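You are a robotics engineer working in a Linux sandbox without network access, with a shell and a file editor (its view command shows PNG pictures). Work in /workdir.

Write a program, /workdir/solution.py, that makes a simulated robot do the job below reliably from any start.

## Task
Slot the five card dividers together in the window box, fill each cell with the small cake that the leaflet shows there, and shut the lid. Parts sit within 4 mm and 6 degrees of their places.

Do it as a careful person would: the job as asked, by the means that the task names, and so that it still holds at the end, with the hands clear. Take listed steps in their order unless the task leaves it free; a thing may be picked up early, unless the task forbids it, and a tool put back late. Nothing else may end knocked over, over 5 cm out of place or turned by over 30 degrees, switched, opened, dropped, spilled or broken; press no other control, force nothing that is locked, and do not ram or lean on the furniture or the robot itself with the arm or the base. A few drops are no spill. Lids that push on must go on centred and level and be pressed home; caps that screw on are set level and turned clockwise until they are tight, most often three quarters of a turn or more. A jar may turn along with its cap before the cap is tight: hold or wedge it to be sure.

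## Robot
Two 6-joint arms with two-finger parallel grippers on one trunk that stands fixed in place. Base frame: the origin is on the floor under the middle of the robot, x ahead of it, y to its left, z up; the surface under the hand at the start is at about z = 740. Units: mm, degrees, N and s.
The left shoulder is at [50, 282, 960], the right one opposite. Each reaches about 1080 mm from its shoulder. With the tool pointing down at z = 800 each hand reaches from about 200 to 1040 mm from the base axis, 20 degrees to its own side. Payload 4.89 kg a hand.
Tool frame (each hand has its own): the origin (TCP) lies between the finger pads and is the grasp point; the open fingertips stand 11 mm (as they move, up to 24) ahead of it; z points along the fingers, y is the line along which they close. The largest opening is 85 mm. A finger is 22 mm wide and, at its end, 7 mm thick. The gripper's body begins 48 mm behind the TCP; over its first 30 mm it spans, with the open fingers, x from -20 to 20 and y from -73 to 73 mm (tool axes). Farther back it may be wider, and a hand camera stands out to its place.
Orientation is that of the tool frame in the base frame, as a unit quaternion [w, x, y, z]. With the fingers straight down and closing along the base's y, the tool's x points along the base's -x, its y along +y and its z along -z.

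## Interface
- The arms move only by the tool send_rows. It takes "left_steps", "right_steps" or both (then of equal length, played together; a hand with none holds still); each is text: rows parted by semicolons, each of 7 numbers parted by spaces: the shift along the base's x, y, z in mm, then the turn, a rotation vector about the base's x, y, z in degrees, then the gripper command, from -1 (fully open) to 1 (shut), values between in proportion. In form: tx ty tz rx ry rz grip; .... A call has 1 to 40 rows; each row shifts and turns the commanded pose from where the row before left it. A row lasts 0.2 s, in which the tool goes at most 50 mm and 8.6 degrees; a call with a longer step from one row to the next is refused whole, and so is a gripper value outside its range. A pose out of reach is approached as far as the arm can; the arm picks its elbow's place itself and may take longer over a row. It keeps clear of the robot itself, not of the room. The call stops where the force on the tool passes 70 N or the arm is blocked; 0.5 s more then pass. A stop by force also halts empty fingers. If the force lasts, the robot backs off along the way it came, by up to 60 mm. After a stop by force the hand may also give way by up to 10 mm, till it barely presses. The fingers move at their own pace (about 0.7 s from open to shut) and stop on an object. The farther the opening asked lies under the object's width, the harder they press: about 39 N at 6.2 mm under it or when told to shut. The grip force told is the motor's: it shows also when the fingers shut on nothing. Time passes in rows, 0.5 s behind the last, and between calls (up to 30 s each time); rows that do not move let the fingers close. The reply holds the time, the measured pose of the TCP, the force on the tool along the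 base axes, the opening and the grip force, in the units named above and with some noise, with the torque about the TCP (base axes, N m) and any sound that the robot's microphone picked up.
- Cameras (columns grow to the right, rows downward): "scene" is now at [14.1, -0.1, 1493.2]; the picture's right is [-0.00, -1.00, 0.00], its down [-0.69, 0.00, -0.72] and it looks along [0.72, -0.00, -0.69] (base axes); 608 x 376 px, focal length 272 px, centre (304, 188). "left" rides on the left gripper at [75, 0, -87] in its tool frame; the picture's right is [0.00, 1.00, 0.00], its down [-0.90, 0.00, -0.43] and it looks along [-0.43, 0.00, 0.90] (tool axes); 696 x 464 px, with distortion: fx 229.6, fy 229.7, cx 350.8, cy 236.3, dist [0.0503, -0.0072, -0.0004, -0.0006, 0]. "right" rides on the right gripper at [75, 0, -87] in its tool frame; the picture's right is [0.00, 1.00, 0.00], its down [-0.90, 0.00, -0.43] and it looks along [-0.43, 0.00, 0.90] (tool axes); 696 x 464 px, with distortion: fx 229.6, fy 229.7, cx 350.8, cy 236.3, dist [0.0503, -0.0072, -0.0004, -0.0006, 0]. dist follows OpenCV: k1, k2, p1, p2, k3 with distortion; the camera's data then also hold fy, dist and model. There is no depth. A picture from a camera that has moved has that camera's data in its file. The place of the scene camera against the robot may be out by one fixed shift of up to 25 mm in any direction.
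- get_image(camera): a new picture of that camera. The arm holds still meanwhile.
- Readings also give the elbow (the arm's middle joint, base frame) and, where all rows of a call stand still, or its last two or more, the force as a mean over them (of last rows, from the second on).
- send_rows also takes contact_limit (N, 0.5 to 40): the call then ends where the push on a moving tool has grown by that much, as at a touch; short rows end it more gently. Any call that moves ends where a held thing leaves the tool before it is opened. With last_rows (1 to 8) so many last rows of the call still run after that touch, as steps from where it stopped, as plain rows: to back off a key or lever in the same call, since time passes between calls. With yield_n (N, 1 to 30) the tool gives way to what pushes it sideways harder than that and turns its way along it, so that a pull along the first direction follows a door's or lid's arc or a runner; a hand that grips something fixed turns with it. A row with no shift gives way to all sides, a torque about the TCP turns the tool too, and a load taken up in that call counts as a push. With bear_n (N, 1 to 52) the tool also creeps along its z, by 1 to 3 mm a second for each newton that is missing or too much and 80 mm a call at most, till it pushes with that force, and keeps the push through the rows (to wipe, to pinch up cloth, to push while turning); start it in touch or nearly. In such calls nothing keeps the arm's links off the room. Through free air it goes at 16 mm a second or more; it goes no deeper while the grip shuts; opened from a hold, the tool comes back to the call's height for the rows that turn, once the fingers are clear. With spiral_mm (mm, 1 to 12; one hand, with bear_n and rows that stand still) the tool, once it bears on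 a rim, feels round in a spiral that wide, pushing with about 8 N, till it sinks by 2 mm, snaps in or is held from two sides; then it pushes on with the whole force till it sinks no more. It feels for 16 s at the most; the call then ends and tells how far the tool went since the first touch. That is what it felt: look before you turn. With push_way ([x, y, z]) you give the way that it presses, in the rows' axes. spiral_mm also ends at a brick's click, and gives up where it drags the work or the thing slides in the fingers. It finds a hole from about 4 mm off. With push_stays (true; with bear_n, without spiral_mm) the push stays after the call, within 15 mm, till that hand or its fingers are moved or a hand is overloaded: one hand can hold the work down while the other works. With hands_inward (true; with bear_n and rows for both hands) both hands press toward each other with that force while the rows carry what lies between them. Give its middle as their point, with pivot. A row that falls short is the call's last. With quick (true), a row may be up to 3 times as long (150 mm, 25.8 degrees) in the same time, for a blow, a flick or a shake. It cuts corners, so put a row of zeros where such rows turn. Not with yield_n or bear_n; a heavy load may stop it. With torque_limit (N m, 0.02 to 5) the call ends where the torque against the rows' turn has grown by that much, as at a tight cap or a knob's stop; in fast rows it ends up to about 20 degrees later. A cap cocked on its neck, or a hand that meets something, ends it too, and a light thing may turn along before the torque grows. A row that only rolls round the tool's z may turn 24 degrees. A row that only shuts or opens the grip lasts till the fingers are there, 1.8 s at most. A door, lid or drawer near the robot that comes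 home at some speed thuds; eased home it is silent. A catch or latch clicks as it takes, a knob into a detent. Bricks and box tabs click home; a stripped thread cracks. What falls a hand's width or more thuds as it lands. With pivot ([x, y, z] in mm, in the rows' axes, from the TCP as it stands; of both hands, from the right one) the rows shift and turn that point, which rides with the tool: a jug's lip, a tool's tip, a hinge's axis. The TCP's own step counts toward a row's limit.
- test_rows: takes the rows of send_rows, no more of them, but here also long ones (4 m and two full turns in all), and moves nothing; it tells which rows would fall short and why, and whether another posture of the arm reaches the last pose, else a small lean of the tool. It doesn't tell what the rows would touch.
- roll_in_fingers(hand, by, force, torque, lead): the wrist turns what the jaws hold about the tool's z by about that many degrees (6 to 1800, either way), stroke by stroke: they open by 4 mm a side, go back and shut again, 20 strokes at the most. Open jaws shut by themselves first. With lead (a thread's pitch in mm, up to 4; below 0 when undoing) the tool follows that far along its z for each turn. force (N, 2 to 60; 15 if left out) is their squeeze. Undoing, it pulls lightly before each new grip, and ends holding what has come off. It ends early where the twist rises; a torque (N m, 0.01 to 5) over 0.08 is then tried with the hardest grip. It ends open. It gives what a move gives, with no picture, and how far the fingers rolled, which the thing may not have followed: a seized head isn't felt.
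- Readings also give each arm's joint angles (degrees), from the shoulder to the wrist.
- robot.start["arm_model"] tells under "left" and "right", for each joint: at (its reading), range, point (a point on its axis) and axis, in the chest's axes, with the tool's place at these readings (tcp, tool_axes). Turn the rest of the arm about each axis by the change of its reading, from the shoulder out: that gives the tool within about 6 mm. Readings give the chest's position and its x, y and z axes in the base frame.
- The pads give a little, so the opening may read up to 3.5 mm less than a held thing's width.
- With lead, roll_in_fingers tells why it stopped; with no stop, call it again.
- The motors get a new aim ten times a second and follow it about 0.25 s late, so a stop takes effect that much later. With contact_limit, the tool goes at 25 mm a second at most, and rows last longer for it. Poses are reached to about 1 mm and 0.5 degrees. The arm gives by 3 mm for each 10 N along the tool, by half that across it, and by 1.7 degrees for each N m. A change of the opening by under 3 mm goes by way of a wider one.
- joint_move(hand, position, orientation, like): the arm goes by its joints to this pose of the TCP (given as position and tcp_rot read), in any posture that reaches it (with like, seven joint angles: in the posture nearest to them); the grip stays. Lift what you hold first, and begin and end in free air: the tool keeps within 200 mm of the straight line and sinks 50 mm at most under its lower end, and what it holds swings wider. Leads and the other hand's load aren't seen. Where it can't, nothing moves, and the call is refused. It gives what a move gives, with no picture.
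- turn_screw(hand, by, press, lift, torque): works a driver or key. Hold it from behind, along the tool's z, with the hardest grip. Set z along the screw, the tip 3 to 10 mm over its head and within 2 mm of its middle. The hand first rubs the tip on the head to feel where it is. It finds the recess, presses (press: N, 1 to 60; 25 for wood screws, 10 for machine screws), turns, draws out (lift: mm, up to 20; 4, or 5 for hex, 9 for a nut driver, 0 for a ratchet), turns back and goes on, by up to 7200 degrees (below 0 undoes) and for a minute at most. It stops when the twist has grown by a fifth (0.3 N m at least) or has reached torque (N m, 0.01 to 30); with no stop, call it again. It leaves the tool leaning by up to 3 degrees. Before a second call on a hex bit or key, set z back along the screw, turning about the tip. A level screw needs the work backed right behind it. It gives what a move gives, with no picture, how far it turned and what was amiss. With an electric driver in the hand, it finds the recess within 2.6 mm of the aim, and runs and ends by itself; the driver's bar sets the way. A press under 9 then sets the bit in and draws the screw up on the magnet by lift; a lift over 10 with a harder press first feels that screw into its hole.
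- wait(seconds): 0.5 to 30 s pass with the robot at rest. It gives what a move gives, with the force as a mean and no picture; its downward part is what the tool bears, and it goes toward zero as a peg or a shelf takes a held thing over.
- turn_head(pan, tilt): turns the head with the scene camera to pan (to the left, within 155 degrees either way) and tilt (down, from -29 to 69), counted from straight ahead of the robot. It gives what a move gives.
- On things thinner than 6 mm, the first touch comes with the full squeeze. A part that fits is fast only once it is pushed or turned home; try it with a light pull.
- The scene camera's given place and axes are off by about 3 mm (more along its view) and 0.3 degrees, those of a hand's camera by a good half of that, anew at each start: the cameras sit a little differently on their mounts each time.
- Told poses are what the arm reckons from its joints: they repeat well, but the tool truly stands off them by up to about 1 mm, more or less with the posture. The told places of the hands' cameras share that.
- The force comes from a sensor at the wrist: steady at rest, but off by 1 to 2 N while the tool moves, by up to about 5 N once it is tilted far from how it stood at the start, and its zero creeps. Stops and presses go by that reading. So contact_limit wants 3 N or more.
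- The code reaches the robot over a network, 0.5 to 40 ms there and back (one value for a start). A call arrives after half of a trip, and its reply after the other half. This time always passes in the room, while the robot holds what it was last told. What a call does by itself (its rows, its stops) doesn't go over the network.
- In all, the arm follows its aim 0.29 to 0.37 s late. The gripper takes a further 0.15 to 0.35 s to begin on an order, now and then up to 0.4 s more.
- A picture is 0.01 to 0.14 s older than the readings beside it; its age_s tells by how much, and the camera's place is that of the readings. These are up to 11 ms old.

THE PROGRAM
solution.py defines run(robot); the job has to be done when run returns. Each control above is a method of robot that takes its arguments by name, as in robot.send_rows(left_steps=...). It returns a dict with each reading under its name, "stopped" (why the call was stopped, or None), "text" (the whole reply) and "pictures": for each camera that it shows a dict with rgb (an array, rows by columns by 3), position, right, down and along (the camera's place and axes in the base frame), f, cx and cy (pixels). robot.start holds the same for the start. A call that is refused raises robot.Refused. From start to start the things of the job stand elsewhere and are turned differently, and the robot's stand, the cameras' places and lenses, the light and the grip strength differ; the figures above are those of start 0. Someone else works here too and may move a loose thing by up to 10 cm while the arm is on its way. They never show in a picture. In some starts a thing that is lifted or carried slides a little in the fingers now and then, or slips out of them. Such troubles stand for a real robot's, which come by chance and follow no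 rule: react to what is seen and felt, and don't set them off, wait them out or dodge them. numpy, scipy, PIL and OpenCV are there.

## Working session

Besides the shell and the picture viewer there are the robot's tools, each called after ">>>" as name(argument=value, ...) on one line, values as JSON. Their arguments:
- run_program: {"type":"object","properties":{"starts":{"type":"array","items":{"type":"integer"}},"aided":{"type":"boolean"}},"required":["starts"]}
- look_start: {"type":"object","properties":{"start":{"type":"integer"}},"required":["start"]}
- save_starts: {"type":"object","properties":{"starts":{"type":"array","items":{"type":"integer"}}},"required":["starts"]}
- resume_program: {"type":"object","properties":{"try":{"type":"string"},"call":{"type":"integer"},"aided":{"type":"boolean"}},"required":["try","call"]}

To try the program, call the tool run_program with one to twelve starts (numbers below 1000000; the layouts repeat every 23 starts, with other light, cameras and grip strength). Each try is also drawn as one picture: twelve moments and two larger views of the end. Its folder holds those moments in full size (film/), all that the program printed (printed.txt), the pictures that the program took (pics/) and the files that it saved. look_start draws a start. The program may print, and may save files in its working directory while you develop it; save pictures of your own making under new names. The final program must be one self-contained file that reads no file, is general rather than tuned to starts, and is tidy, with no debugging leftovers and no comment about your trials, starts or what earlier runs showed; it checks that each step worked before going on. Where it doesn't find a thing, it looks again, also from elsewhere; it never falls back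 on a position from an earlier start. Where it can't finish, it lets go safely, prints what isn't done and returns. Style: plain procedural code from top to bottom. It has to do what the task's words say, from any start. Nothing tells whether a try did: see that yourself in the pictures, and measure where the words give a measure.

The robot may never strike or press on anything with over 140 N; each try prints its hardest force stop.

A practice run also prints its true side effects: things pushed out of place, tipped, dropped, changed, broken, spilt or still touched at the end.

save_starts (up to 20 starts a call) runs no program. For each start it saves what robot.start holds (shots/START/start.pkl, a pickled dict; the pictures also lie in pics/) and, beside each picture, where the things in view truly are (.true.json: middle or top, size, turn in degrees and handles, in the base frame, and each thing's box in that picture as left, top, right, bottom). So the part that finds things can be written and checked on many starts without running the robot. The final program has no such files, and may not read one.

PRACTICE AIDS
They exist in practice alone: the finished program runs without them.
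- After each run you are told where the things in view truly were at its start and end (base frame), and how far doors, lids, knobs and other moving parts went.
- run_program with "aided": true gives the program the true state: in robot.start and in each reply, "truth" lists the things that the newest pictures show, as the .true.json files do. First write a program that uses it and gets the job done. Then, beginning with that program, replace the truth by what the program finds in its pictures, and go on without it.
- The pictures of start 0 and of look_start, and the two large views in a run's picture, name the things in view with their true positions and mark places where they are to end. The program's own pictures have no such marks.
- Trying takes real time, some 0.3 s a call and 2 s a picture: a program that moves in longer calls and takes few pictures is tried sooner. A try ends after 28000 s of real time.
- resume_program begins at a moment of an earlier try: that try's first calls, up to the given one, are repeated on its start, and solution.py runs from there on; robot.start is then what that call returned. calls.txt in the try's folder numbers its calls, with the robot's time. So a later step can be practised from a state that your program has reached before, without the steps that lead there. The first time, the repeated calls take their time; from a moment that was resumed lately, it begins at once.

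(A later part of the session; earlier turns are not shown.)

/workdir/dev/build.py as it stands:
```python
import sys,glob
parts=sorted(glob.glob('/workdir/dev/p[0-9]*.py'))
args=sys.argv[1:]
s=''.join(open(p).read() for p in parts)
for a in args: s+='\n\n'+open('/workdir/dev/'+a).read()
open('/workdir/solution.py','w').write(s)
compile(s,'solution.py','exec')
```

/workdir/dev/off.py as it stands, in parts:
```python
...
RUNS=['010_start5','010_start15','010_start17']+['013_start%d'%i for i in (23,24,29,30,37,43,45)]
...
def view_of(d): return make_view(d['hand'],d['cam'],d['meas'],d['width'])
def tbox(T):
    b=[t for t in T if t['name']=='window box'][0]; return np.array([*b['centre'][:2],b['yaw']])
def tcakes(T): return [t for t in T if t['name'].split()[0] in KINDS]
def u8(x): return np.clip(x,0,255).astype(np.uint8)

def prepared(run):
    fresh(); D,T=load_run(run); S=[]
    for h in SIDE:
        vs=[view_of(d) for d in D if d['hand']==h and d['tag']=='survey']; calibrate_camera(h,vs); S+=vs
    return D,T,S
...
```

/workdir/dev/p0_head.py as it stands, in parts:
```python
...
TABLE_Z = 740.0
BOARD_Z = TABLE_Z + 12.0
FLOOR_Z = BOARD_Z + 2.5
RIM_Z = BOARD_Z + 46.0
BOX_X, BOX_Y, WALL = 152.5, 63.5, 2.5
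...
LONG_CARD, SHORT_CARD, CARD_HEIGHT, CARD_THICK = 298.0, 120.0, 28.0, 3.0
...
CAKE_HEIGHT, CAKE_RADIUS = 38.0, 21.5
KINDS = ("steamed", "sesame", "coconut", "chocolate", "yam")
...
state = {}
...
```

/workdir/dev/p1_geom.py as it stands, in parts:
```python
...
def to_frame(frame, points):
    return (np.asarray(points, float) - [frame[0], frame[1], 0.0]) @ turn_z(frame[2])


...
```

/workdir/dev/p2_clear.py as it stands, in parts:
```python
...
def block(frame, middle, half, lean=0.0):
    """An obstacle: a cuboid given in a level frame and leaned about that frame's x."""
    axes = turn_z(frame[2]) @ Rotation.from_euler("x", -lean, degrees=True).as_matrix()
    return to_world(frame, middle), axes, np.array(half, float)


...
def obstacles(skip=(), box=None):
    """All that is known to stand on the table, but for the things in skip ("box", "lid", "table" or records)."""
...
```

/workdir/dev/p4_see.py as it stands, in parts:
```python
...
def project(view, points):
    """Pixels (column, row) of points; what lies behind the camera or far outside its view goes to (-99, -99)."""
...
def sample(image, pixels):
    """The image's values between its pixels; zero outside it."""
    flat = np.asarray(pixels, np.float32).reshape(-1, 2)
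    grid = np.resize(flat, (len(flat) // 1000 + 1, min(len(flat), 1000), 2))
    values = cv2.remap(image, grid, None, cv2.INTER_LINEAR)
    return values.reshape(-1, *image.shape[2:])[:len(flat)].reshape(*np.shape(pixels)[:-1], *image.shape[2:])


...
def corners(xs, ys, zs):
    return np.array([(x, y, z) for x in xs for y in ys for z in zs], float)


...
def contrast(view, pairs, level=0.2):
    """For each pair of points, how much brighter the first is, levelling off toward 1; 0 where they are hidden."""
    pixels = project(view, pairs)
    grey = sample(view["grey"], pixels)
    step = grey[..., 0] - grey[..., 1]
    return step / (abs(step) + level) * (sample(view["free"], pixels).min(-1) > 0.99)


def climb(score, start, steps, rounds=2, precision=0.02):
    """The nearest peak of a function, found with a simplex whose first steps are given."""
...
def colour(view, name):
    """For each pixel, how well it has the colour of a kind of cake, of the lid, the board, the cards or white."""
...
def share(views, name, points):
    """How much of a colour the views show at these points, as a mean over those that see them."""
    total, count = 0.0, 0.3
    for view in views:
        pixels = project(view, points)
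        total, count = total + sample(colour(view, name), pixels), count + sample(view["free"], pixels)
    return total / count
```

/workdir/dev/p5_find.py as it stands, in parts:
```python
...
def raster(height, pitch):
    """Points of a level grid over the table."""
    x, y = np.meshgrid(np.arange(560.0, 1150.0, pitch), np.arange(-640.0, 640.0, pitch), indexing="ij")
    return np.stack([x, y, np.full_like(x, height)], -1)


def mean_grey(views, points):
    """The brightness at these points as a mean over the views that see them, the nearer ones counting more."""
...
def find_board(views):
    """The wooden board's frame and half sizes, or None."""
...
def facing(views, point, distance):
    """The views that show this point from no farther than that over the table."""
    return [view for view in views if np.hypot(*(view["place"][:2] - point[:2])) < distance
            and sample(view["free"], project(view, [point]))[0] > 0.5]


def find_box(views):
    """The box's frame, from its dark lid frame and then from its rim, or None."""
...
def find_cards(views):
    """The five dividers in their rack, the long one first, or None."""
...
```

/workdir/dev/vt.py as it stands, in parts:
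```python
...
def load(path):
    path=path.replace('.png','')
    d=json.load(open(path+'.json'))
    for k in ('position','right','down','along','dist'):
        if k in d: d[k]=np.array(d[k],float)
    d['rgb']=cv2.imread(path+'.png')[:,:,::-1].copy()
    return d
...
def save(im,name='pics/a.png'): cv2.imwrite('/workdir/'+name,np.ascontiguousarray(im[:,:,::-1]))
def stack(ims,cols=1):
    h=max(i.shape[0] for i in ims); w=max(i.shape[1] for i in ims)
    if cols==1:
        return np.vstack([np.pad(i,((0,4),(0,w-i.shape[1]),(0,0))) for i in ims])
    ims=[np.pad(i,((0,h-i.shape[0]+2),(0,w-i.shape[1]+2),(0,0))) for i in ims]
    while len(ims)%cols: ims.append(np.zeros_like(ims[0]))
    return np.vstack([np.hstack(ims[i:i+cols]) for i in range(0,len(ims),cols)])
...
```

```bash
cd /workdir && cat > dev/p6_cakes.py <<'E'


# ---------------------------------------------------------------- finding the cakes

CUP = ((0.0, 17.0, 0), (18.0, 21.5, 0))
SHAPES = {  # height over the base, radius, and whether the stretch below has the cake's own colour
    "steamed": CUP + ((18, 20.5, 0), (28, 21, 1), (33, 18.5, 1), (36, 14, 1), (37, 5, 1), (37.1, 0, 0)),
    "sesame": CUP + ((18, 19.5, 0), (25, 18.6, 1), (31, 15.4, 1), (35, 11, 1), (37.5, 6, 1), (38.3, 0, 1)),
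    "coconut": CUP + ((18, 20, 0), (26, 20, 1), (31, 17.5, 1), (31.1, 15, 1), (38, 12, 0)),
    "chocolate": CUP + ((18, 20.5, 0), (23, 21, 1), (29, 18.5, 1), (34, 13.5, 1), (37.5, 6, 1), (38, 0, 1)),
    "yam": CUP + ((18, 20, 0), (32, 20, 1), (35, 18, 1), (35.1, 7, 1), (38, 7, 0))}
RING = np.stack([np.cos(np.arange(24) * np.pi / 12), np.sin(np.arange(24) * np.pi / 12), np.zeros(24)], 1)
PATCH, PATCH_PITCH = 128, 0.6
UP = np.array([0.0, 0.0, 1.0])


def cross_axes(axis):
    """Rows: two unit vectors square to the axis, and the axis."""
    first = np.cross(axis, (1.0, 0.0, 0.0) if abs(axis[0]) < 0.8 else UP)
    first /= np.linalg.norm(first)
    return np.array([first, np.cross(axis, first), axis])


def leaned(lean):
    """The upward axis, tipped by the length of lean (degrees) toward its direction."""
    return Rotation.from_rotvec((-lean[1], lean[0], 0.0), degrees=True).apply(UP)


def tilt_of(cake):
    return float(np.degrees(np.arccos(np.clip(cake["axis"][2], -1.0, 1.0))))


def screens(but):
    """The things that can hide a cake."""
    blocks = obstacles(("table", "box", "lid", but))[2:]
    for side in (-1, 1) if "box" in state else ():
        blocks += [block(state["box"], (0, side * (BOX_Y - 1), RIM_Z - 22), (BOX_X + 1, 2.5, 23)),
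                   block(state["box"], (side * (BOX_X - 1), 0, RIM_Z - 22), (2.5, BOX_Y + 1, 23))]
    for card in state.get("cards", ()):
        if card["where"] == "box":
            middle, half = (0, 0, FLOOR_Z + 14), (LONG_CARD / 2, 2.5, 15)
            if card["length"] == SHORT_CARD:
                middle, half = (card["slot"], 0, FLOOR_Z + 14), (2.5, SHORT_CARD / 2, 15)
            blocks.append(block(state["box"], middle, half))
    return blocks


def patch_of(view, kind, middle, blocks):
    """The view's surroundings of a cake, drawn square to the line of sight: where its colour is, and what counts."""
    distance = np.linalg.norm(middle - view["place"])
    axes = cross_axes((middle - view["place"]) / distance)
    steps = (np.arange(PATCH) - PATCH / 2) * PATCH_PITCH
    points = middle + steps[None, :, None] * axes[0] + steps[:, None, None] * axes[1]
    pixels = project(view, points)
    weight = sample(view["free"] * (1.0 - colour(view, "lid")), pixels)
    for centre, turn, half in blocks:
        if np.linalg.norm(np.maximum(abs((middle - centre) @ turn) - half, 0)) < 130.0:
            start, way = (view["place"] - centre) @ turn, (points - view["place"]) @ turn + 1e-6
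            low, high = (-half - start) / way, (half - start) / way
            enters, leaves = np.minimum(low, high).max(-1), np.maximum(low, high).min(-1)
            weight[(enters < leaves) & (enters < 1.0 - 5.0 / distance)] = 0.0
    weight *= (200.0 / max(distance, 130.0)) ** 2
    seen = weight * sample(colour(view, kind), pixels)
    near = steps[None, :] ** 2 + steps[:, None] ** 2 < 30.0 ** 2
    return {"place": view["place"], "axes": axes, "scale": distance / PATCH_PITCH, "weight": weight, "seen": seen,
            "total": (seen * near).sum()}


def overlap(patches, kind, middle, axis):
    """How well a cake that stands so covers its colour in the patches (0 to 1)."""
    shape = np.array(SHAPES[kind])
    heights = shape[:, 0] - CAKE_HEIGHT / 2
    rings = middle + heights[:, None, None] * axis + shape[:, 1, None, None] * (RING @ cross_axes(axis))
    both, either = 0.0, 1.0
    for patch in patches:
        local = (rings - patch["place"]) @ patch["axes"].T
        pixels = np.int32((local[..., :2] / local[..., 2:] * patch["scale"] + PATCH / 2) * 16)
        drawn = np.zeros((PATCH, PATCH), np.float32)
        level = (patch["place"] - middle) @ axis
        for index in np.argsort(-abs((heights[1:] + heights[:-1]) / 2 - level)):
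            hull = cv2.convexHull(pixels[index:index + 2].reshape(-1, 2))
            cv2.fillConvexPoly(drawn, hull, shape[index + 1, 2], cv2.LINE_8, 4)
        common = np.vdot(drawn, patch["seen"])
        both, either = both + common, either + np.vdot(drawn, patch["weight"]) + patch["total"] - common
    return both / either


def nearest_views(views, point, count):
    shown = facing(views, point, 450.0)
    return sorted(shown, key=lambda view: np.linalg.norm(view["place"] - point))[:count]


def fit_colour(views, cake, search):
    """The place and axis near the cake's that explain its colour best; with search, it may lie in any way."""
    blocks, kind = screens(cake), cake["kind"]
    patches = [patch_of(view, kind, cake["middle"], blocks) for view in views]

    def score(values):
        return overlap(patches, kind, values[:3], leaned(values[3:]))

    way = cake["axis"][:2] / max(np.linalg.norm(cake["axis"][:2]), 1e-6)
    starts = [np.array([*cake["middle"], *(tilt_of(cake) * way)])]
    best = climb(score, starts[0], (4, 4, 4, 12, 12), 2, 0.05)
    if search and (score(best) < 0.8 or np.linalg.norm(best[3:]) > 35.0):
        for tilt in (76.0, 137.0):
            for way in RING[::3, :2]:
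                lean = tilt * way
                place = climb(lambda place: score(np.array([*place, TABLE_Z + 21, *lean])),
                              cake["middle"][:2] - 9.0 * leaned(lean)[:2], (5, 5), 1, 0.3)
                starts.append(np.array([*place, TABLE_Z + 21, *lean]))
        starts = sorted(starts[1:], key=score)[-2:]
        best = max([best] + [climb(score, start, (3, 3, 3, 12, 12), 2, 0.05) for start in starts], key=score)
    return dict(cake, middle=best[:3], axis=leaned(best[3:]), quality=score(best))


def fit_cup(views, middle):
    """A cake that stands on its head, from the bright round bottom of its cup."""
    pairs = np.stack([15.6 * RING, 18.4 * RING], 1) + UP * CAKE_HEIGHT / 2

    def score(place):
        return np.mean([contrast(view, np.append(place, middle[2]) + pairs, 0.1).mean() for view in views])

    shifts = corners(np.arange(-6, 7, 1.5), np.arange(-6, 7, 1.5), [0])[:, :2]
    place = climb(score, max(middle[:2] + shifts, key=score), (1, 1), 1, 0.05)
    white = share(views, "white", np.append(place, middle[2]) + 0.7 * pairs[:, 0] * [1, 1, 1 / 0.7]).mean()
    return {"kind": None, "middle": np.append(place, middle[2]), "axis": -UP, "where": "table",
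            "quality": score(place) * white}


def ground(point):
    """The height of the board or the table under a point."""
    return BOARD_Z if np.all(abs(to_frame(state["board"], point)[:2]) < state["board_half"]) else TABLE_Z


def peaks(values, points, least, apart):
    """The raster points at which the values peak, the highest first."""
    tops = np.argwhere((values == ndimage.maximum_filter(values, 9)) & (values > least))
    found = []
    for row, column in sorted(tops, key=lambda top: -values[tuple(top)]):
        if all(np.linalg.norm(points[row, column] - other) > apart for other in found):
            found.append(points[row, column])
    return found


def disc(radius, pitch, size):
    steps = np.arange(-size, size + 1) * pitch
    return np.float32(steps[:, None] ** 2 + steps[None, :] ** 2 <= radius ** 2)


def in_box(point, margin=0.0):
    return "box" in state and np.all(abs(to_frame(state["box"], point)[:2]) < (BOX_X + margin, BOX_Y + margin))


def find_cakes(views):
    """All cakes that these views show outside the box."""
    cakes, points, kernel = [], raster(TABLE_Z + 32.0, 3.0), disc(18.0, 3.0, 6)
    for kind in KINDS:
        cover = cv2.filter2D(share(views, kind, points), -1, kernel / kernel.sum())
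        for point in peaks(cover, points, 0.07, 36.0)[:5]:
            guess = {"kind": kind, "middle": np.append(point[:2], ground(point) + 19.0), "axis": UP, "where": "table"}
            near = nearest_views(views, guess["middle"], 4)
            if near and not in_box(point):
                cakes.append(fit_colour(near, guess, True))
    cakes = [cake for cake in cakes if cake["quality"] > 0.0]
    inner, outer = disc(15.0, 1.5, 16) - disc(9.0, 1.5, 16), disc(23.0, 1.5, 16) - disc(19.0, 1.5, 16)
    for base in (TABLE_Z, BOARD_Z):
        points = raster(base + CAKE_HEIGHT, 1.5)
        rise = cv2.filter2D(mean_grey(views, points), -1, inner / inner.sum() - outer / outer.sum())
        for point in peaks(rise * (share(views, "white", points) > 0.7), points, 0.04, 30.0)[:12]:
            near = nearest_views(views, point, 4)
            if near and ground(point) == base and not in_box(point, 15.0):
                cakes.append(fit_cup(near, point - UP * CAKE_HEIGHT / 2))
    return cakes
E
cat > /tmp/t.py <<'E'
exec(open('/workdir/dev/off.py').read())
for run in RUNS:
    D,T,S=prepared(run); b=tbox(T)
    state['board'],state['board_half']=find_board(S); state['box']=find_box(S); state['cards']=find_cards(S)
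    t0=time.time(); C=find_cakes(S); TC=tcakes(T); print(run,'%.1fs'%(time.time()-t0),len(TC)); got=set(); ok=[]; bad=[]
    for c in C:
        t=min(TC,key=lambda t:np.linalg.norm(c['middle']-t['centre'])); e=c['middle']-t['centre']; k=t['name'].split()[0]
        if np.linalg.norm(e)<18 and (c['kind']==k or (c['kind'] is None and t['tilt']>160)):
            got.add(id(t))
            if t['tilt']<3 and np.linalg.norm(e)<4 and tilt_of(c)<12: ok.append('%s%.2f/%.1f/%d'%(k[:2],c['quality'],np.linalg.norm(e),tilt_of(c)))
            else: print('   ',k,c['kind'],t['tilt'],'->',round(tilt_of(c)),e,'q%.2f'%c['quality'])
        else: bad.append('%s%.2f%s'%((c['kind'] or 'cup')[:3],c['quality'],'@'+k[:3]+str(t['tilt']) if np.linalg.norm(e)<25 else ''))
    print('    ok',*ok); print('    false',*bad,'  MISSED',[(t['name'],t['tilt']) for t in TC if id(t) not in got])
E
time python3 /tmp/t.py
```

```text
010_start5 2.9s 10
    coconut coconut 23 -> 30 [-0.98 -3.02 -1.35] q0.81
    chocolate chocolate 0 -> 16 [-1.66 -2.39  1.07] q0.88
    chocolate chocolate 0 -> 12 [-0.07 -1.35 -0.8 ] q0.87
    ok st0.80/2.0/1 st0.80/1.4/2 se0.93/2.5/3 co0.82/1.5/0 ya0.86/1.6/0 ya0.82/2.0/0
    false ses0.84 ses1.51 ses2.06 ses1.28 cup0.38@coc0 cup0.16@coc23 cup0.08 cup0.23 cup0.08 cup0.06 cup0.12 cup0.04 cup0.02 cup0.05 cup0.03 cup0.06   MISSED [('sesame ball', 137)]
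010_start15 3.5s 10
    steamed steamed 22 -> 19 [ 1.09 -0.74 -0.33] q0.81
    chocolate chocolate 137 -> 143 [1.63 0.17 0.16] q0.75
    ok st0.79/1.6/1 se0.91/0.5/10 co0.69/1.7/3 co0.59/2.7/5 ch0.90/1.4/7 ya0.89/1.3/2 ya0.85/1.4/2
    false ses0.72 ses0.72 ses1.05 ses0.90 cup0.23 cup0.45@coc0 cup0.17 cup0.19 cup0.15 cup0.12 cup0.12 cup0.09 cup0.10 cup0.14 cup0.14 cup0.48@coc0   MISSED [('sesame ball', 180)]
010_start17 3.6s 10
    steamed steamed 76 -> 74 [-0.15  1.1  -0.2 ] q0.83
    steamed steamed 180 -> 173 [-0.04 -0.57  2.42] q0.50
    ok se0.92/1.9/7 se0.92/0.8/7 co0.78/1.9/5 co0.70/0.7/2 ch0.92/1.6/6 ch0.91/2.3/8 ya0.88/0.5/1 ya0.87/1.1/2
    false ses0.58 ses1.46 cup0.16 cup0.37@coc0 cup0.15 cup0.16 cup0.16 cup0.17 cup0.18 cup0.11 cup0.13 cup0.12 cup0.08 cup0.46@coc0   MISSED []
013_start23 3.0s 10
    coconut coconut 180 -> 163 [-3.46 -5.03  4.93] q0.41
    ok st0.81/1.9/0 st0.80/2.5/3 se0.92/1.5/5 se0.92/2.1/6 co0.84/1.5/1 ch0.90/2.4/5 ch0.87/2.5/7 ya0.90/0.8/0 ya0.86/1.4/0
    false ses0.92 ses0.84 ses0.93 cho0.02 yam0.32 cup0.41@coc0 cup0.11 cup0.03 cup0.10 cup0.00 cup0.02 cup0.04 cup0.03 cup0.05 cup0.02 cup0.03 cup0.03 cup0.01   MISSED []
013_start24 3.4s 10
    sesame sesame 0 -> 15 [-0.41  0.24  1.81] q0.90
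    sesame sesame 0 -> 17 [ 1.13 -0.63 -1.86] q0.88
    yam yam 180 -> 178 [ 1.39 -0.05 -1.28] q0.81
    ok st0.80/1.4/0 st0.80/1.9/2 co0.84/1.7/2 co0.58/3.2/3 ch0.90/1.6/5 ch0.82/2.0/5 ya0.85/2.0/3
    false ses1.50 ses0.94 ses0.42 yam0.38 cup0.39@coc0 cup0.12 cup0.13 cup0.12 cup0.12 cup0.10 cup0.10 cup0.13 cup0.11 cup0.09 cup0.01 cup0.46@coc0   MISSED []
013_start29 3.5s 10
    sesame sesame 0 -> 15 [ 0.17  1.03 -0.27] q0.85
    chocolate chocolate 0 -> 15 [-1.72  0.02  1.61] q0.88
    chocolate chocolate 180 -> 175 [-1.32 -0.7   1.07] q0.29
    ok st0.80/1.3/1 st0.79/1.0/4 co0.66/1.2/3 co0.67/1.5/1 ya0.84/1.6/1 ya0.88/1.6/8
    false ses0.55 ses0.57 ses0.73 ses1.05 cup0.15 cup0.15 cup0.13 cup0.12 cup0.14 cup0.17 cup0.12 cup0.15 cup0.12 cup0.14 cup0.46@coc0 cup0.50@coc0   MISSED [('sesame ball', 180)]
013_start30 3.3s 10
    steamed steamed 180 -> 176 [ 0.53 -0.81 -0.26] q0.49
    steamed None 180 -> 180 [ 0.55 -1.26  0.  ] q0.52
    ok st0.81/1.4/0 se0.93/3.1/0 se0.94/2.5/2 co0.71/1.8/5 co0.69/1.9/5 ch0.91/1.7/7 ch0.90/1.5/11 ya0.88/0.2/1 ya0.86/1.1/0
    false ses0.96 ses2.15 ses0.42 cup0.10 cup0.08 cup0.05 cup0.11 cup0.12 cup0.03 cup0.04 cup0.18 cup0.17 cup0.54@coc0 cup0.31@coc0 cup0.05@yam0   MISSED []
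013_start37 3.4s 10
    sesame sesame 0 -> 14 [-0.77 -1.09  0.35] q0.92
    chocolate chocolate 0 -> 14 [-2.48 -1.07  1.12] q0.85
    chocolate chocolate 76 -> 82 [-1.05 -2.24 -1.54] q0.79
    ok st0.81/0.8/3 st0.76/0.8/2 se0.90/2.6/3 co0.84/0.7/2 co0.69/0.3/0 ya0.90/1.1/2 ya0.88/0.6/5
    false ses0.70 ses0.60 ses0.76 yam0.41 yam0.29 cup0.41@coc0 cup0.13 cup0.16 cup0.17 cup0.18 cup0.12 cup0.07 cup0.11 cup0.14 cup0.12 cup0.14 cup0.44@coc0   MISSED []
013_start43 3.2s 10
    steamed steamed 180 -> 176 [-1.02  1.08 -0.46] q0.48
    sesame sesame 0 -> 16 [ 0.   -0.4  -0.39] q0.92
    coconut coconut 180 -> 167 [ 1.78  4.68 -3.46] q0.31
    chocolate chocolate 0 -> 16 [-0.74  0.44 -1.53] q0.86
    chocolate chocolate 23 -> 31 [-0.57  0.55 -0.6 ] q0.91
    ok st0.80/1.4/0 se0.90/1.6/11 co0.74/1.5/3 ya0.86/1.0/1 ya0.87/1.4/3
    false ses0.56 ses0.60 ses1.48 yam0.28 cup0.16 cup0.14 cup0.14 cup0.15 cup0.17 cup0.13 cup0.08 cup0.17 cup0.48@coc0 cup0.12 cup0.14 cup0.12   MISSED []
013_start45 3.8s 10
    sesame sesame 0 -> 18 [-0.08  0.57  0.59] q0.91
    chocolate chocolate 0 -> 38 [-0.64  1.13  0.01] q1.57
    ok st0.80/0.9/1 st0.77/1.7/0 se0.87/1.2/4 co0.73/1.2/2 co0.80/1.0/1 ch0.89/1.2/9 ch0.89/1.7/8 ya0.83/0.9/3 ya0.83/0.8/3
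    false ses0.57 ses1.28 ses1.08 yam0.28 yam0.23 yam0.42 cup0.20 cup0.40@coc0 cup0.18 cup0.13 cup0.19 cup0.16 cup0.16 cup0.18 cup0.17 cup0.10 cup0.11 cup0.39@coc0   MISSED []
real	0m53.647s
user	0m53.370s
sys	0m1.073s
```

```bash
cd /workdir && python3 - <<'E'
s=open('dev/p6_cakes.py').read()
s=s.replace('''    weight *= (200.0 / max(distance, 130.0)) ** 2
    seen = weight * sample(colour(view, kind), pixels)
    near = steps[None, :] ** 2 + steps[:, None] ** 2 < 30.0 ** 2
    return {"place": view["place"], "axes": axes, "scale": distance / PATCH_PITCH, "weight": weight, "seen": seen,
            "total": (seen * near).sum()}
''','''    weight *= (200.0 / max(distance, 130.0)) ** 2
    seen = weight * sample(colour(view, kind), pixels) * (steps[None, :] ** 2 + steps[:, None] ** 2 < 36.0 ** 2)
    return {"place": view["place"], "axes": axes, "scale": distance / PATCH_PITCH, "weight": weight, "seen": seen,
            "total": seen.sum()}
''')
s=s.replace("    both, either = 0.0, 1.0\n","    both, either = 0.0, 600.0\n")
open('dev/p6_cakes.py','w').write(s)
E
cat > /tmp/t.py <<'E'
exec(open('/workdir/dev/off.py').read())
SM={k:[] for k in KINDS}
for run in RUNS:
    D,T,S=prepared(run); b=tbox(T)
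    state['board'],state['board_half']=find_board(S); state['box']=find_box(S); state['cards']=find_cards(S)
    V=S+[view_of(d) for d in D if d['tag'][:4]=='cake']
    state['cakes']=[{'kind':t['name'].split()[0],'middle':np.array(t['centre']),'where':'table','axis':UP,'tilt':t['tilt']} for t in tcakes(T)]
    for c in state['cakes']:
        if 3<c['tilt']<170 : continue
        near=nearest_views(V,c['middle'],5)
        if c['tilt']<3 and np.linalg.norm(near[0]['place']-c['middle'])>200: continue
        P=[patch_of(v,c['kind'],c['middle'],screens(c)) for v in near]
        SM[c['kind']].append([P,c['middle'].copy(),UP if c['tilt']<3 else -UP])
for k in KINDS:
    sh=np.array(SHAPES[k],float); print(k,len(SM[k]))
    def total(): SHAPES[k]=sh; return np.mean([overlap(P,k,m,a) for P,m,a in SM[k]])
    for it in range(3):
        for s in SM[k]:
            s[1][:2]=climb(lambda p: overlap(s[0],k,np.array([*p,s[1][2]]),s[2]),s[1][:2],(1,1),1,.1)
        best=total(); print('  ',round(best,3),end='')
        for step in (1,.5):
          for i in range(1,len(sh)):
            for j in (0,1):
                if sh[i,1]==0 and j==1: continue
                for d in (step,-step):
                    while True:
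                        old=sh.copy(); sh[i,j]+=d
                        if j==0 and i==1: sh[2,0]=sh[1,0]
                        if j==0 and i==2: sh[1,0]=sh[2,0]
                        ok=np.all(np.diff(sh[:,0])>=0) and sh[-1,0]<39.1
                        t=total() if ok else 0
                        if t>best+2e-4: best=t
                        else: sh[:]=old; break
    print(round(best,3),sh.tolist())
E
time python3 /tmp/t.py
```

```text
steamed 16
   0.686   0.689   0.6890.689 [[0.0, 17.0, 0.0], [18.0, 21.5, 0.0], [18.0, 20.5, 0.0], [27.0, 20.5, 1.0], [33.0, 18.5, 1.0], [36.0, 14.0, 1.0], [36.0, 5.0, 1.0], [37.1, 0.0, 0.0]]
sesame 11
   0.779   0.785   0.7860.786 [[0.0, 17.0, 0.0], [18.0, 23.0, 0.0], [18.0, 19.5, 0.0], [25.0, 18.6, 1.0], [31.0, 15.4, 1.0], [36.0, 10.5, 1.0], [37.5, 6.0, 1.0], [38.3, 0.0, 1.0]]
coconut 13
   0.617   0.697   0.6970.697 [[0.0, 17.0, 0.0], [18.0, 22.0, 0.0], [18.0, 20.0, 0.0], [22.0, 20.0, 1.0], [29.0, 17.5, 1.0], [32.6, 16.0, 1.0], [38.0, 12.0, 0.0]]
chocolate 13
   0.788   0.799   0.8030.803 [[0.0, 17.0, 0.0], [19.0, 21.5, 0.0], [19.0, 20.0, 0.0], [22.0, 20.5, 1.0], [30.0, 18.5, 1.0], [35.0, 14.5, 1.0], [37.5, 6.0, 1.0], [38.0, 0.0, 1.0]]
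yam 11
   0.758   0.784   0.7850.789 [[0.0, 17.0, 0.0], [16.5, 22.5, 0.0], [16.5, 17.0, 0.0], [32.0, 20.0, 1.0], [35.0, 18.0, 1.0], [36.6, 8.0, 1.0], [38.0, 7.0, 0.0]]
real	0m33.689s
user	0m32.917s
sys	0m1.008s
```

```bash
cd /workdir && python3 - <<'E'
s=open('dev/p6_cakes.py').read()
a=s.index('CUP = '); b=s.index('RING = ')
s=s[:a]+'''CUP = ((0.0, 17.0, 0), (18.0, 22.2, 0))
SHAPES = {  # height over the base, radius, and whether the stretch below has the cake's own colour
    "steamed": CUP + ((18, 20.5, 0), (27, 20.5, 1), (33, 18.5, 1), (36, 14, 1), (36.1, 5, 1), (37, 0, 0)),
    "sesame": CUP + ((18, 19.5, 0), (25, 18.6, 1), (31, 15.4, 1), (36, 10.5, 1), (37.5, 6, 1), (38, 0, 1)),
    "coconut": CUP + ((18, 20, 0), (22, 20, 1), (29, 17.5, 1), (32.5, 16, 1), (38, 12, 0)),
    "chocolate": CUP + ((18, 20, 0), (22, 20.5, 1), (30, 18.5, 1), (35, 14.5, 1), (37.5, 6, 1), (38, 0, 1)),
    "yam": CUP + ((18, 18.5, 0), (32, 20, 1), (35, 18, 1), (36.5, 8, 1), (38, 7, 0))}
'''+s[b:]
s=s.replace("0.0, 600.0","0.0, 150.0")
a=s.index('def find_cakes')
s=s[:a]+'''def find_cakes(views):
    """All cakes that these views show outside the box."""
    fits, points, kernel = [], raster(TABLE_Z + 32.0, 3.0), disc(18.0, 3.0, 6)
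    for kind in KINDS:
        cover = cv2.filter2D(share(views, kind, points), -1, kernel / kernel.sum())
        cover -= ndimage.grey_opening(cover, 21)
        for point in [point for point in peaks(cover, points, 0.07, 36.0) if on_table(views, point)][:4]:
            guess = {"kind": kind, "middle": np.append(point[:2], ground(point) + 19.0), "axis": UP, "where": "table"}
            fits.append(fit_colour(nearest_views(views, guess["middle"], 4), guess, True))
    fits = [cake for cake in fits if cake["quality"] > 0.42 and tilt_of(cake) < 158.0
            and TABLE_Z + 10 < cake["middle"][2] < BOARD_Z + 30]
    inner, outer = disc(15.0, 1.5, 16) - disc(9.0, 1.5, 16), disc(23.0, 1.5, 16) - disc(19.0, 1.5, 16)
    cups = []
    for base in (TABLE_Z, BOARD_Z):
        points = raster(base + CAKE_HEIGHT, 1.5)
        rise = cv2.filter2D(mean_grey(views, points), -1, inner / inner.sum() - outer / outer.sum())
        spots = [point for point in peaks(rise * (share(views, "white", points) > 0.7), points, 0.04, 20.0)
                 if ground(point) == base and apart_from(point, fits) and on_table(views, point)]
        cups += [fit_cup(nearest_views(views, point, 4), point - UP * CAKE_HEIGHT / 2) for point in spots[:10]]
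    cakes = []
    for cake in sorted(fits + [cup for cup in cups if cup["quality"] > 0.02], key=lambda cake: -cake["quality"]):
        if apart_from(cake["middle"], cakes):
            cakes.append(cake)
    return cakes
'''
s=s.replace('''def find_cakes(views):''','''def on_table(views, point):
    """Whether the views show table or board round this point, and it is not in the box."""
    ring = np.append(point[:2], TABLE_Z + 6) + 40.0 * RING
    plain = share(views, "white", ring) + share(views, "board", ring) + share(views, "card", ring)
    return plain.mean() > 0.5 and not in_box(point, 8.0) and len(facing(views, point, 450.0)) > 0


def apart_from(point, cakes):
    return all(np.linalg.norm(point[:2] - cake["middle"][:2]) > 33.0 for cake in cakes)


def find_cakes(views):''')
open('dev/p6_cakes.py','w').write(s)
E
cat > dev/e_cakes.py <<'E'
exec(open('/workdir/dev/off.py').read())
for run in (sys.argv[1:] or RUNS):
    D,T,S=prepared(run); b=tbox(T)
    state['board'],state['board_half']=find_board(S); state['box']=find_box(S); state['cards']=find_cards(S)
    t0=time.time(); C=find_cakes(S); TC=tcakes(T); got=set(); ok=[]; bad=[]; odd=[]
    for c in C:
        t=min(TC,key=lambda t:np.linalg.norm(c['middle']-t['centre'])); e=c['middle']-t['centre']; k=t['name'].split()[0]
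        if np.linalg.norm(e)<18 and (c['kind']==k or (c['kind'] is None and t['tilt']>160)):
            got.add(id(t))
            if t['tilt']<3 and np.linalg.norm(e)<4 and tilt_of(c)<15: ok.append(c['quality'])
            else: odd.append('%s %d->%d e%.1f q%.2f;'%(k[:4],t['tilt'],round(tilt_of(c)),np.linalg.norm(e),c['quality']))
        else: bad.append('%s%.2f%s'%((c['kind'] or 'cup')[:3],c['quality'],'@'+k[:3]+str(t['tilt']) if np.linalg.norm(e)<25 else ''))
    print(run[4:],'%.1fs'%(time.time()-t0),'ok',len(ok),'minq %.2f'%min(ok),*odd,'| false',*bad[:3],'MISSED',[(t['name'],t['tilt']) for t in TC if id(t) not in got])
E
time python3 dev/e_cakes.py
```

```text
start5 3.9s ok 8 minq 0.75 coco 23->23 e1.8 q0.73; sesa 137->143 e2.8 q0.72; | false ses0.49 cup0.24 cup0.23 MISSED []
start15 4.1s ok 7 minq 0.60 stea 22->20 e1.4 q0.76; choc 137->144 e2.7 q0.63; | false cup0.17 cup0.17 cup0.16 MISSED [('sesame ball', 180)]
start17 3.5s ok 8 minq 0.76 stea 76->74 e1.1 q0.77; | false ses0.43 cup0.18 cup0.16 MISSED [('steamed cake', 180)]
start23 3.7s ok 9 minq 0.70 | false cup0.11 cup0.10 cup0.06 MISSED [('coconut cake', 180)]
start24 3.7s ok 6 minq 0.61 sesa 0->15 e1.6 q0.86; sesa 0->17 e2.5 q0.83; choc 0->32 e2.5 q0.78; | false cup0.13 cup0.12 cup0.11 MISSED [('yam cake', 180)]
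start29 3.5s ok 8 minq 0.69 | false ses0.42 cup0.17 cup0.15 MISSED [('sesame ball', 180), ('chocolate cake', 180)]
start30 3.2s ok 9 minq 0.72 stea 180->180 e1.4 q0.52; | false ses0.50 cup0.19 cup0.18 MISSED []
start37 3.5s ok 9 minq 0.68 choc 76->84 e3.6 q0.73; | false cup0.18 cup0.16 cup0.15 MISSED []
start43 3.4s ok 5 minq 0.68 choc 23->31 e1.0 q0.87; sesa 0->16 e0.5 q0.86; choc 0->19 e2.9 q0.83; | false ses0.44 cup0.17 cup0.16 MISSED [('steamed cake', 180), ('coconut cake', 180)]
start45 4.3s ok 9 minq 0.75 sesa 0->18 e0.7 q0.85; | false cup0.18 cup0.18 cup0.17 MISSED []
real	0m56.832s
user	0m56.612s
sys	0m1.065s
```

```bash
cd /workdir && cat > /tmp/t.py <<'E'
exec(open('/workdir/dev/off.py').read())
ims=[]
for run in RUNS:
    D,T,S=prepared(run); 
    state['board'],state['board_half']=find_board(S)
    for t in tcakes(T):
        if t['tilt']<170: continue
        m=np.array(t['centre']); X,Y=np.meshgrid(np.arange(-40,40,.6),np.arange(-40,40,.6)); P=np.stack([X+m[0],Y+m[1],X*0+778],-1)
        near=nearest_views(S,m,4); C=[view_of(d) for d in D if d['tag'][:4]=='cake' and str(m)[:5] in d['tag'].replace(' ','[ ',0)+str(m)[:5]]
        C=nearest_views(C,m,2)
        row=[u8(mean_grey(S,P)*170)[...,None].repeat(3,2)]+[u8(sample(v['rgb'],project(v,P))) for v in near[:2]+C]
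        ims.append(np.hstack(row)); print(run,t['name'],'%.2f'%fit_cup(near,m)['quality'],fit_cup(near,m)['middle']-m,'%.2f'%fit_cup(C,m)['quality'],fit_cup(C,m)['middle']-m)
save(stack(ims,2))
E
time python3 /tmp/t.py
```

```text
010_start15 sesame ball 0.50 [ 1.51 -0.27  0.  ] 0.10 [-3.75 -0.68  0.  ]
010_start17 steamed cake 0.39 [ 0.24 -0.43  0.  ] 0.44 [ 1.35 -1.05  0.  ]
013_start23 coconut cake 0.47 [-0.81 -1.43  0.  ] 0.35 [-0.81 -2.62  0.  ]
013_start24 yam cake 0.50 [0.93 0.66 0.  ] 0.30 [ 0.83 -0.25  0.  ]
013_start29 sesame ball 0.48 [0.28 1.38 0.  ] 0.29 [-0.55  1.13  0.  ]
013_start29 chocolate cake 0.54 [0.11 0.68 0.  ] 0.41 [-0.64  0.97  0.  ]
013_start30 steamed cake 0.42 [ 0.91 -1.46  0.  ] 0.19 [-0.21 -0.45  0.  ]
013_start43 steamed cake 0.55 [-0.99  0.12  0.  ] 0.39 [-0.9   0.21  0.  ]
013_start43 coconut cake 0.51 [-0.51  0.62  0.  ] 0.50 [-0.51  0.21  0.  ]
real	0m9.411s
user	0m9.326s
sys	0m0.215s
```

View /workdir/pics/a.png

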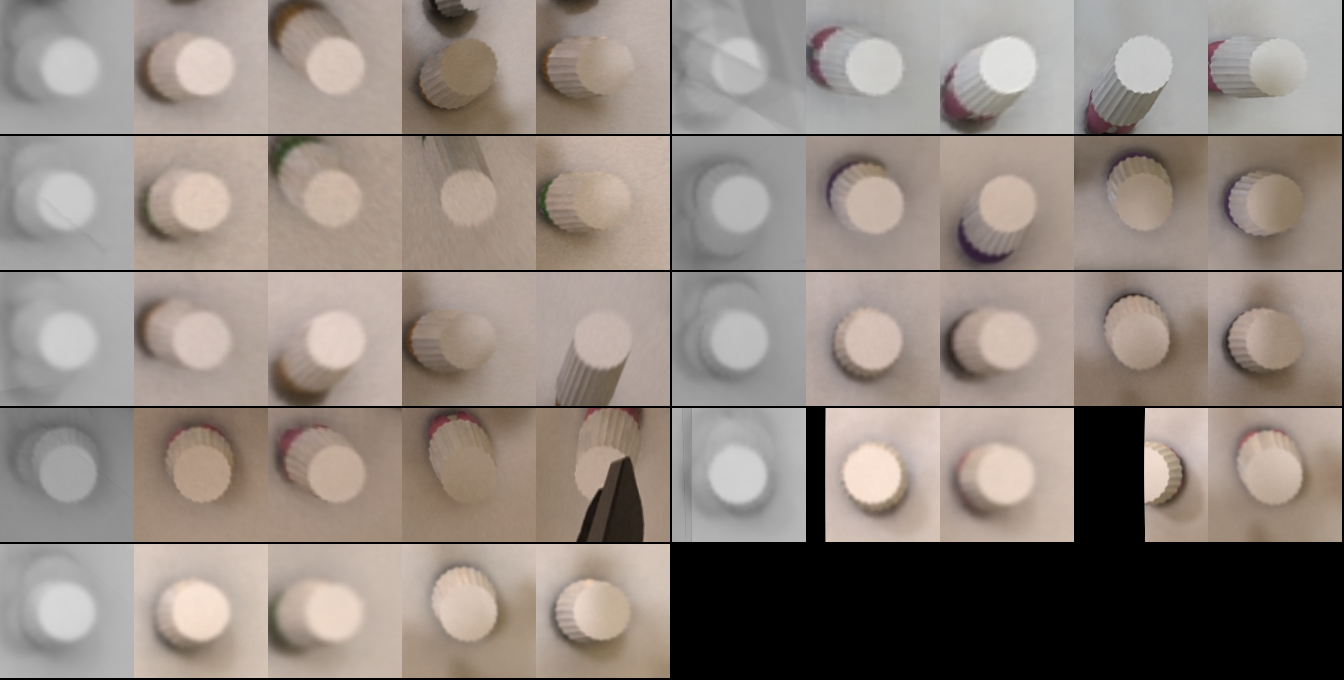

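```bash
cd /workdir && python3 - <<'E'
s=open('dev/p6_cakes.py').read()
a=s.index('def find_cakes')
s=s[:a]+'''def find_cups(views, cakes):
    """Cakes that stand on their heads, away from the given ones."""
    inner, outer = disc(15.0, 1.5, 16) - disc(9.0, 1.5, 16), disc(23.0, 1.5, 16) - disc(19.0, 1.5, 16)
    quarter = np.pad(np.ones((17, 17), np.float32), (0, 16))
    kernel, cups = quarter * (inner / (inner * quarter).sum() - outer / (outer * quarter).sum()), []
    for base in (TABLE_Z, BOARD_Z):
        points = raster(base + CAKE_HEIGHT, 1.5)
        grey = mean_grey(views, points)
        rise = np.min([cv2.filter2D(grey, -1, np.rot90(kernel, count).copy()) for count in range(4)], 0)
        spots = [point for point in peaks(rise * (share(views, "white", points) > 0.7), points, 0.02, 20.0)
                 if ground(point) == base and apart_from(point, cakes) and on_table(views, point)]
        cups += [fit_cup(nearest_views(views, point, 4), point - UP * CAKE_HEIGHT / 2) for point in spots[:8]]
    return [cup for cup in cups if cup["quality"] > 0.02]


def find_cakes(views):
    """All cakes that these views show outside the box."""
    fits, points, kernel = [], raster(TABLE_Z + 32.0, 3.0), disc(18.0, 3.0, 6)
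    for kind in KINDS:
        cover = cv2.filter2D(share(views, kind, points), -1, kernel / kernel.sum())
        cover -= ndimage.grey_opening(cover, 21)
        for point in [point for point in peaks(cover, points, 0.07, 36.0) if on_table(views, point)][:4]:
            guess = {"kind": kind, "middle": np.append(point[:2], ground(point) + 19.0), "axis": UP, "where": "table"}
            fits.append(fit_colour(nearest_views(views, guess["middle"], 4), guess, True))
    fits = [cake for cake in fits if cake["quality"] > 0.52 and tilt_of(cake) < 158.0
            and TABLE_Z + 10 < cake["middle"][2] < BOARD_Z + 30 and on_table(views, cake["middle"])]
    cakes = []
    for cake in sorted(fits + find_cups(views, fits), key=lambda cake: -cake["quality"]):
        if apart_from(cake["middle"], cakes):
            cakes.append(cake)
    return cakes
'''
s=s.replace("return plain.mean() > 0.5 and","return plain.mean() > 0.6 and")
open('dev/p6_cakes.py','w').write(s)
E
time python3 dev/e_cakes.py
```

```text
start5 3.5s ok 8 minq 0.75 coco 23->23 e1.8 q0.73; sesa 137->143 e2.8 q0.72; | false cup0.24 cup0.24 cup0.23 MISSED []
start15 3.8s ok 7 minq 0.60 stea 22->20 e1.4 q0.76; choc 137->144 e2.7 q0.63; sesa 180->180 e1.7 q0.50; | false cup0.28 cup0.23 cup0.18 MISSED []
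start17 3.7s ok 8 minq 0.76 stea 76->74 e1.1 q0.77; stea 180->180 e0.5 q0.39; | false cup0.29 cup0.26 cup0.26 MISSED []
start23 3.6s ok 9 minq 0.70 coco 180->180 e1.7 q0.47; | false cup0.29 cup0.22 cup0.19 MISSED []
start24 3.9s ok 6 minq 0.61 sesa 0->15 e1.6 q0.86; sesa 0->17 e2.5 q0.83; choc 0->32 e2.5 q0.78; yam 180->180 e1.3 q0.50; | false cup0.29 cup0.25 cup0.24 MISSED []
start29 3.5s ok 8 minq 0.69 choc 180->180 e0.6 q0.54; sesa 180->180 e1.4 q0.48; | false cup0.28 cup0.24 cup0.23 MISSED []
start30 3.1s ok 9 minq 0.72 stea 180->180 e1.4 q0.52; | false cup0.18 cup0.17 cup0.17 MISSED []
start37 3.5s ok 9 minq 0.68 choc 76->84 e3.6 q0.73; | false cup0.24 cup0.21 cup0.20 MISSED []
start43 3.3s ok 5 minq 0.68 choc 23->31 e1.0 q0.87; sesa 0->16 e0.5 q0.86; choc 0->19 e2.9 q0.83; stea 180->180 e1.0 q0.55; coco 180->180 e0.8 q0.51; | false cup0.29 cup0.28 cup0.24 MISSED []
start45 4.0s ok 9 minq 0.75 sesa 0->18 e0.7 q0.85; | false cup0.29 cup0.27 cup0.25 MISSED []
real	0m56.772s
user	0m56.217s
sys	0m1.216s
```

```bash
cd /workdir && python3 - <<'E'
s=open('dev/p6_cakes.py').read()
a=s.index('def fit_cup'); b=s.index('def ground')
s=s[:a]+'''def fit_cup(views, middle):
    """A cake that stands on its head, from the bright round bottom of its cup."""
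    top = UP * CAKE_HEIGHT / 2
    pairs = np.stack([15.6 * RING, 18.4 * RING], 1) + top

    def steps(place):
        return np.mean([contrast(view, np.append(place, middle[2]) + pairs, 0.1) for view in views], 0)

    def score(place):
        return steps(place).mean()

    shifts = corners(np.arange(-6, 7, 1.5), np.arange(-6, 7, 1.5), [0])[:, :2]
    middle = np.append(climb(score, max(middle[:2] + shifts, key=score), (1, 1), 1, 0.05), middle[2])
    white = share(views, "white", middle + top + 11.0 * RING).mean()
    return {"kind": None, "middle": middle, "axis": -UP, "where": "table",
            "quality": np.sort(steps(middle[:2]))[:16].mean() * white}


'''+s[b:]
open('dev/p6_cakes.py','w').write(s)
E
python3 dev/e_cakes.py | sed 's/minq [0-9.]*//' | cut -c1-220; ls runs/009_start19 runs/007_start9/pics | tr '\n' ' '
```

```text
start5 3.5s ok 8  coco 23->23 e1.8 q0.73; sesa 137->143 e2.8 q0.72; | false cup0.14 cup0.12 cup0.11 MISSED []
start15 3.4s ok 7  stea 22->20 e1.4 q0.76; choc 137->144 e2.7 q0.63; sesa 180->180 e1.7 q0.46; | false cup0.19 cup0.12 cup0.10 MISSED []
start17 3.3s ok 8  stea 76->74 e1.1 q0.77; stea 180->180 e0.5 q0.36; | false cup0.20 cup0.16 cup0.12 MISSED []
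start23 3.1s ok 9  coco 180->180 e1.7 q0.44; | false cup0.21 cup0.11 cup0.11 MISSED []
start24 3.2s ok 6  sesa 0->15 e1.6 q0.86; sesa 0->17 e2.5 q0.83; choc 0->32 e2.5 q0.78; yam 180->180 e1.3 q0.46; | false cup0.18 cup0.13 cup0.11 MISSED []
start29 3.3s ok 8  choc 180->180 e0.6 q0.51; sesa 180->180 e1.4 q0.45; | false cup0.16 cup0.15 cup0.15 MISSED []
start30 3.1s ok 9  stea 180->180 e1.4 q0.49; | false cup0.05 cup0.04 cup0.04 MISSED []
start37 3.4s ok 9  choc 76->84 e3.6 q0.73; | false cup0.14 cup0.12 cup0.09 MISSED []
start43 3.1s ok 5  choc 23->31 e1.0 q0.87; sesa 0->16 e0.5 q0.86; choc 0->19 e2.9 q0.83; stea 180->180 e1.0 q0.51; coco 180->180 e0.8 q0.48; | false cup0.17 cup0.16 cup0.15 MISSED []
start45 4.0s ok 9  sesa 0->18 e0.7 q0.85; | false cup0.19 cup0.18 cup0.17 MISSED []
runs/007_start9/pics: 000_left.json 000_left.png 000_right.json 000_right.png 000_scene.json 000_scene.png 003_right.json 003_right.png 009_right.json 009_right.png 017_left.json 017_left.png 027_right.json 027_right.png 037_right.json 037_right.png 040_right.json 040_right.png 045_right.json 045_right.png 051_right.json 051_right.png 059_left.json 059_left.png 068_right.json 068_right.png 070_right.json 070_right.png 074_right.json 074_right.png 088_right.json 088_right.png 095_right.json 095_right.png 098_right.json 098_right.png 112_right.json 112_right.png 119_right.json 119_right.png 122_right.json 122_right.png  runs/009_start19: calls.txt film film.png log.txt pics printed.txt solution.py 
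```

```bash
cd /workdir && tail -c 1800 runs/009_start19/printed.txt; ls runs/009_start19/*.py runs/009_start19/*.txt; grep -n -A28 "def run" solution_009.py runs/009_start19/solution.py 2>/dev/null | cut -c1-200 | head -60
```

```text
runs/009_start19/calls.txt
runs/009_start19/log.txt
runs/009_start19/printed.txt
runs/009_start19/solution.py
runs/009_start19/solution.py:3:def run(robot):
runs/009_start19/solution.py-4-    sys.stdout=open('log.txt','w',buffering=1)
runs/009_start19/solution.py-5-    init(robot)
runs/009_start19/solution.py-6-    h='right'
runs/009_start19/solution.py-7-    p,R=cam_pose('right',np.array([500,130,880.]),[839,160,890],0)
runs/009_start19/solution.py-8-    move(h,[560,0,1000],R)
runs/009_start19/solution.py-9-    move(h,p,R)
runs/009_start19/solution.py-10-    shot(h)
runs/009_start19/solution.py-11-    h='left'
runs/009_start19/solution.py-12-    Rb=rz(-4); B=np.array([839,100,0.])
runs/009_start19/solution.py-13-    def W(y,z): return B+Rb@np.array([0,y,z])
runs/009_start19/solution.py-14-    R=Rb@rz(180-30)@DOWN
runs/009_start19/solution.py-15-    move(h,W(180,1000),Rb@DOWN,70)
runs/009_start19/solution.py-16-    R=Rb@DOWN
runs/009_start19/solution.py-17-    def at(a,off=0): return W(63.5+131*np.cos(np.radians(180-a))-35+off,799+131*np.sin(np.radians(a))+3)
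runs/009_start19/solution.py-18-    move(h,at(127,12)+[0,0,50],R,70)
runs/009_start19/solution.py-19-    move(h,at(127,12),R,70,step=10)
runs/009_start19/solution.py-20-    shot('right')
runs/009_start19/solution.py-21-    prev=127
runs/009_start19/solution.py-22-    for a in (127,120,112,104,96,88,80,70,60,50,40,30,20,10):
runs/009_start19/solution.py-23-        if a<=50:
runs/009_start19/solution.py-24-            tgt=at(a)+Rb@np.array([0,10,8])
runs/009_start19/solution.py-25-        else: tgt=at(a)
runs/009_start19/solution.py-26-        move(h,tgt,step=4); print(a)
runs/009_start19/solution.py-27-        shot('right'); print([(x['centre'],x['yaw']) for x in things('window')])
runs/009_start19/solution.py-28-        if a in (112,80,50,20):
runs/009_start19/solution.py-29-            move(h,tgt+Rb@np.array([0,8,0 if a>60 else 10]),step=4); shot('right')
runs/009_start19/solution.py-30-    move(h,W(25,1000))
runs/009_start19/solution.py-31-    shot('right'); shot('left')
```

```bash
cd /workdir && sed -i 's/cup\["quality"\] > 0.02\]/cup["quality"] > 0.27]/' dev/p6_cakes.py && python3 -c "
import sys; sys.path.insert(0,'dev')
from vt import *
save(stack([load('runs/007_start9/pics/%s_right'%n)['rgb'][:400,100:600] for n in ('009','027','051','068')],2))
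"
```

```text
(no output)
```

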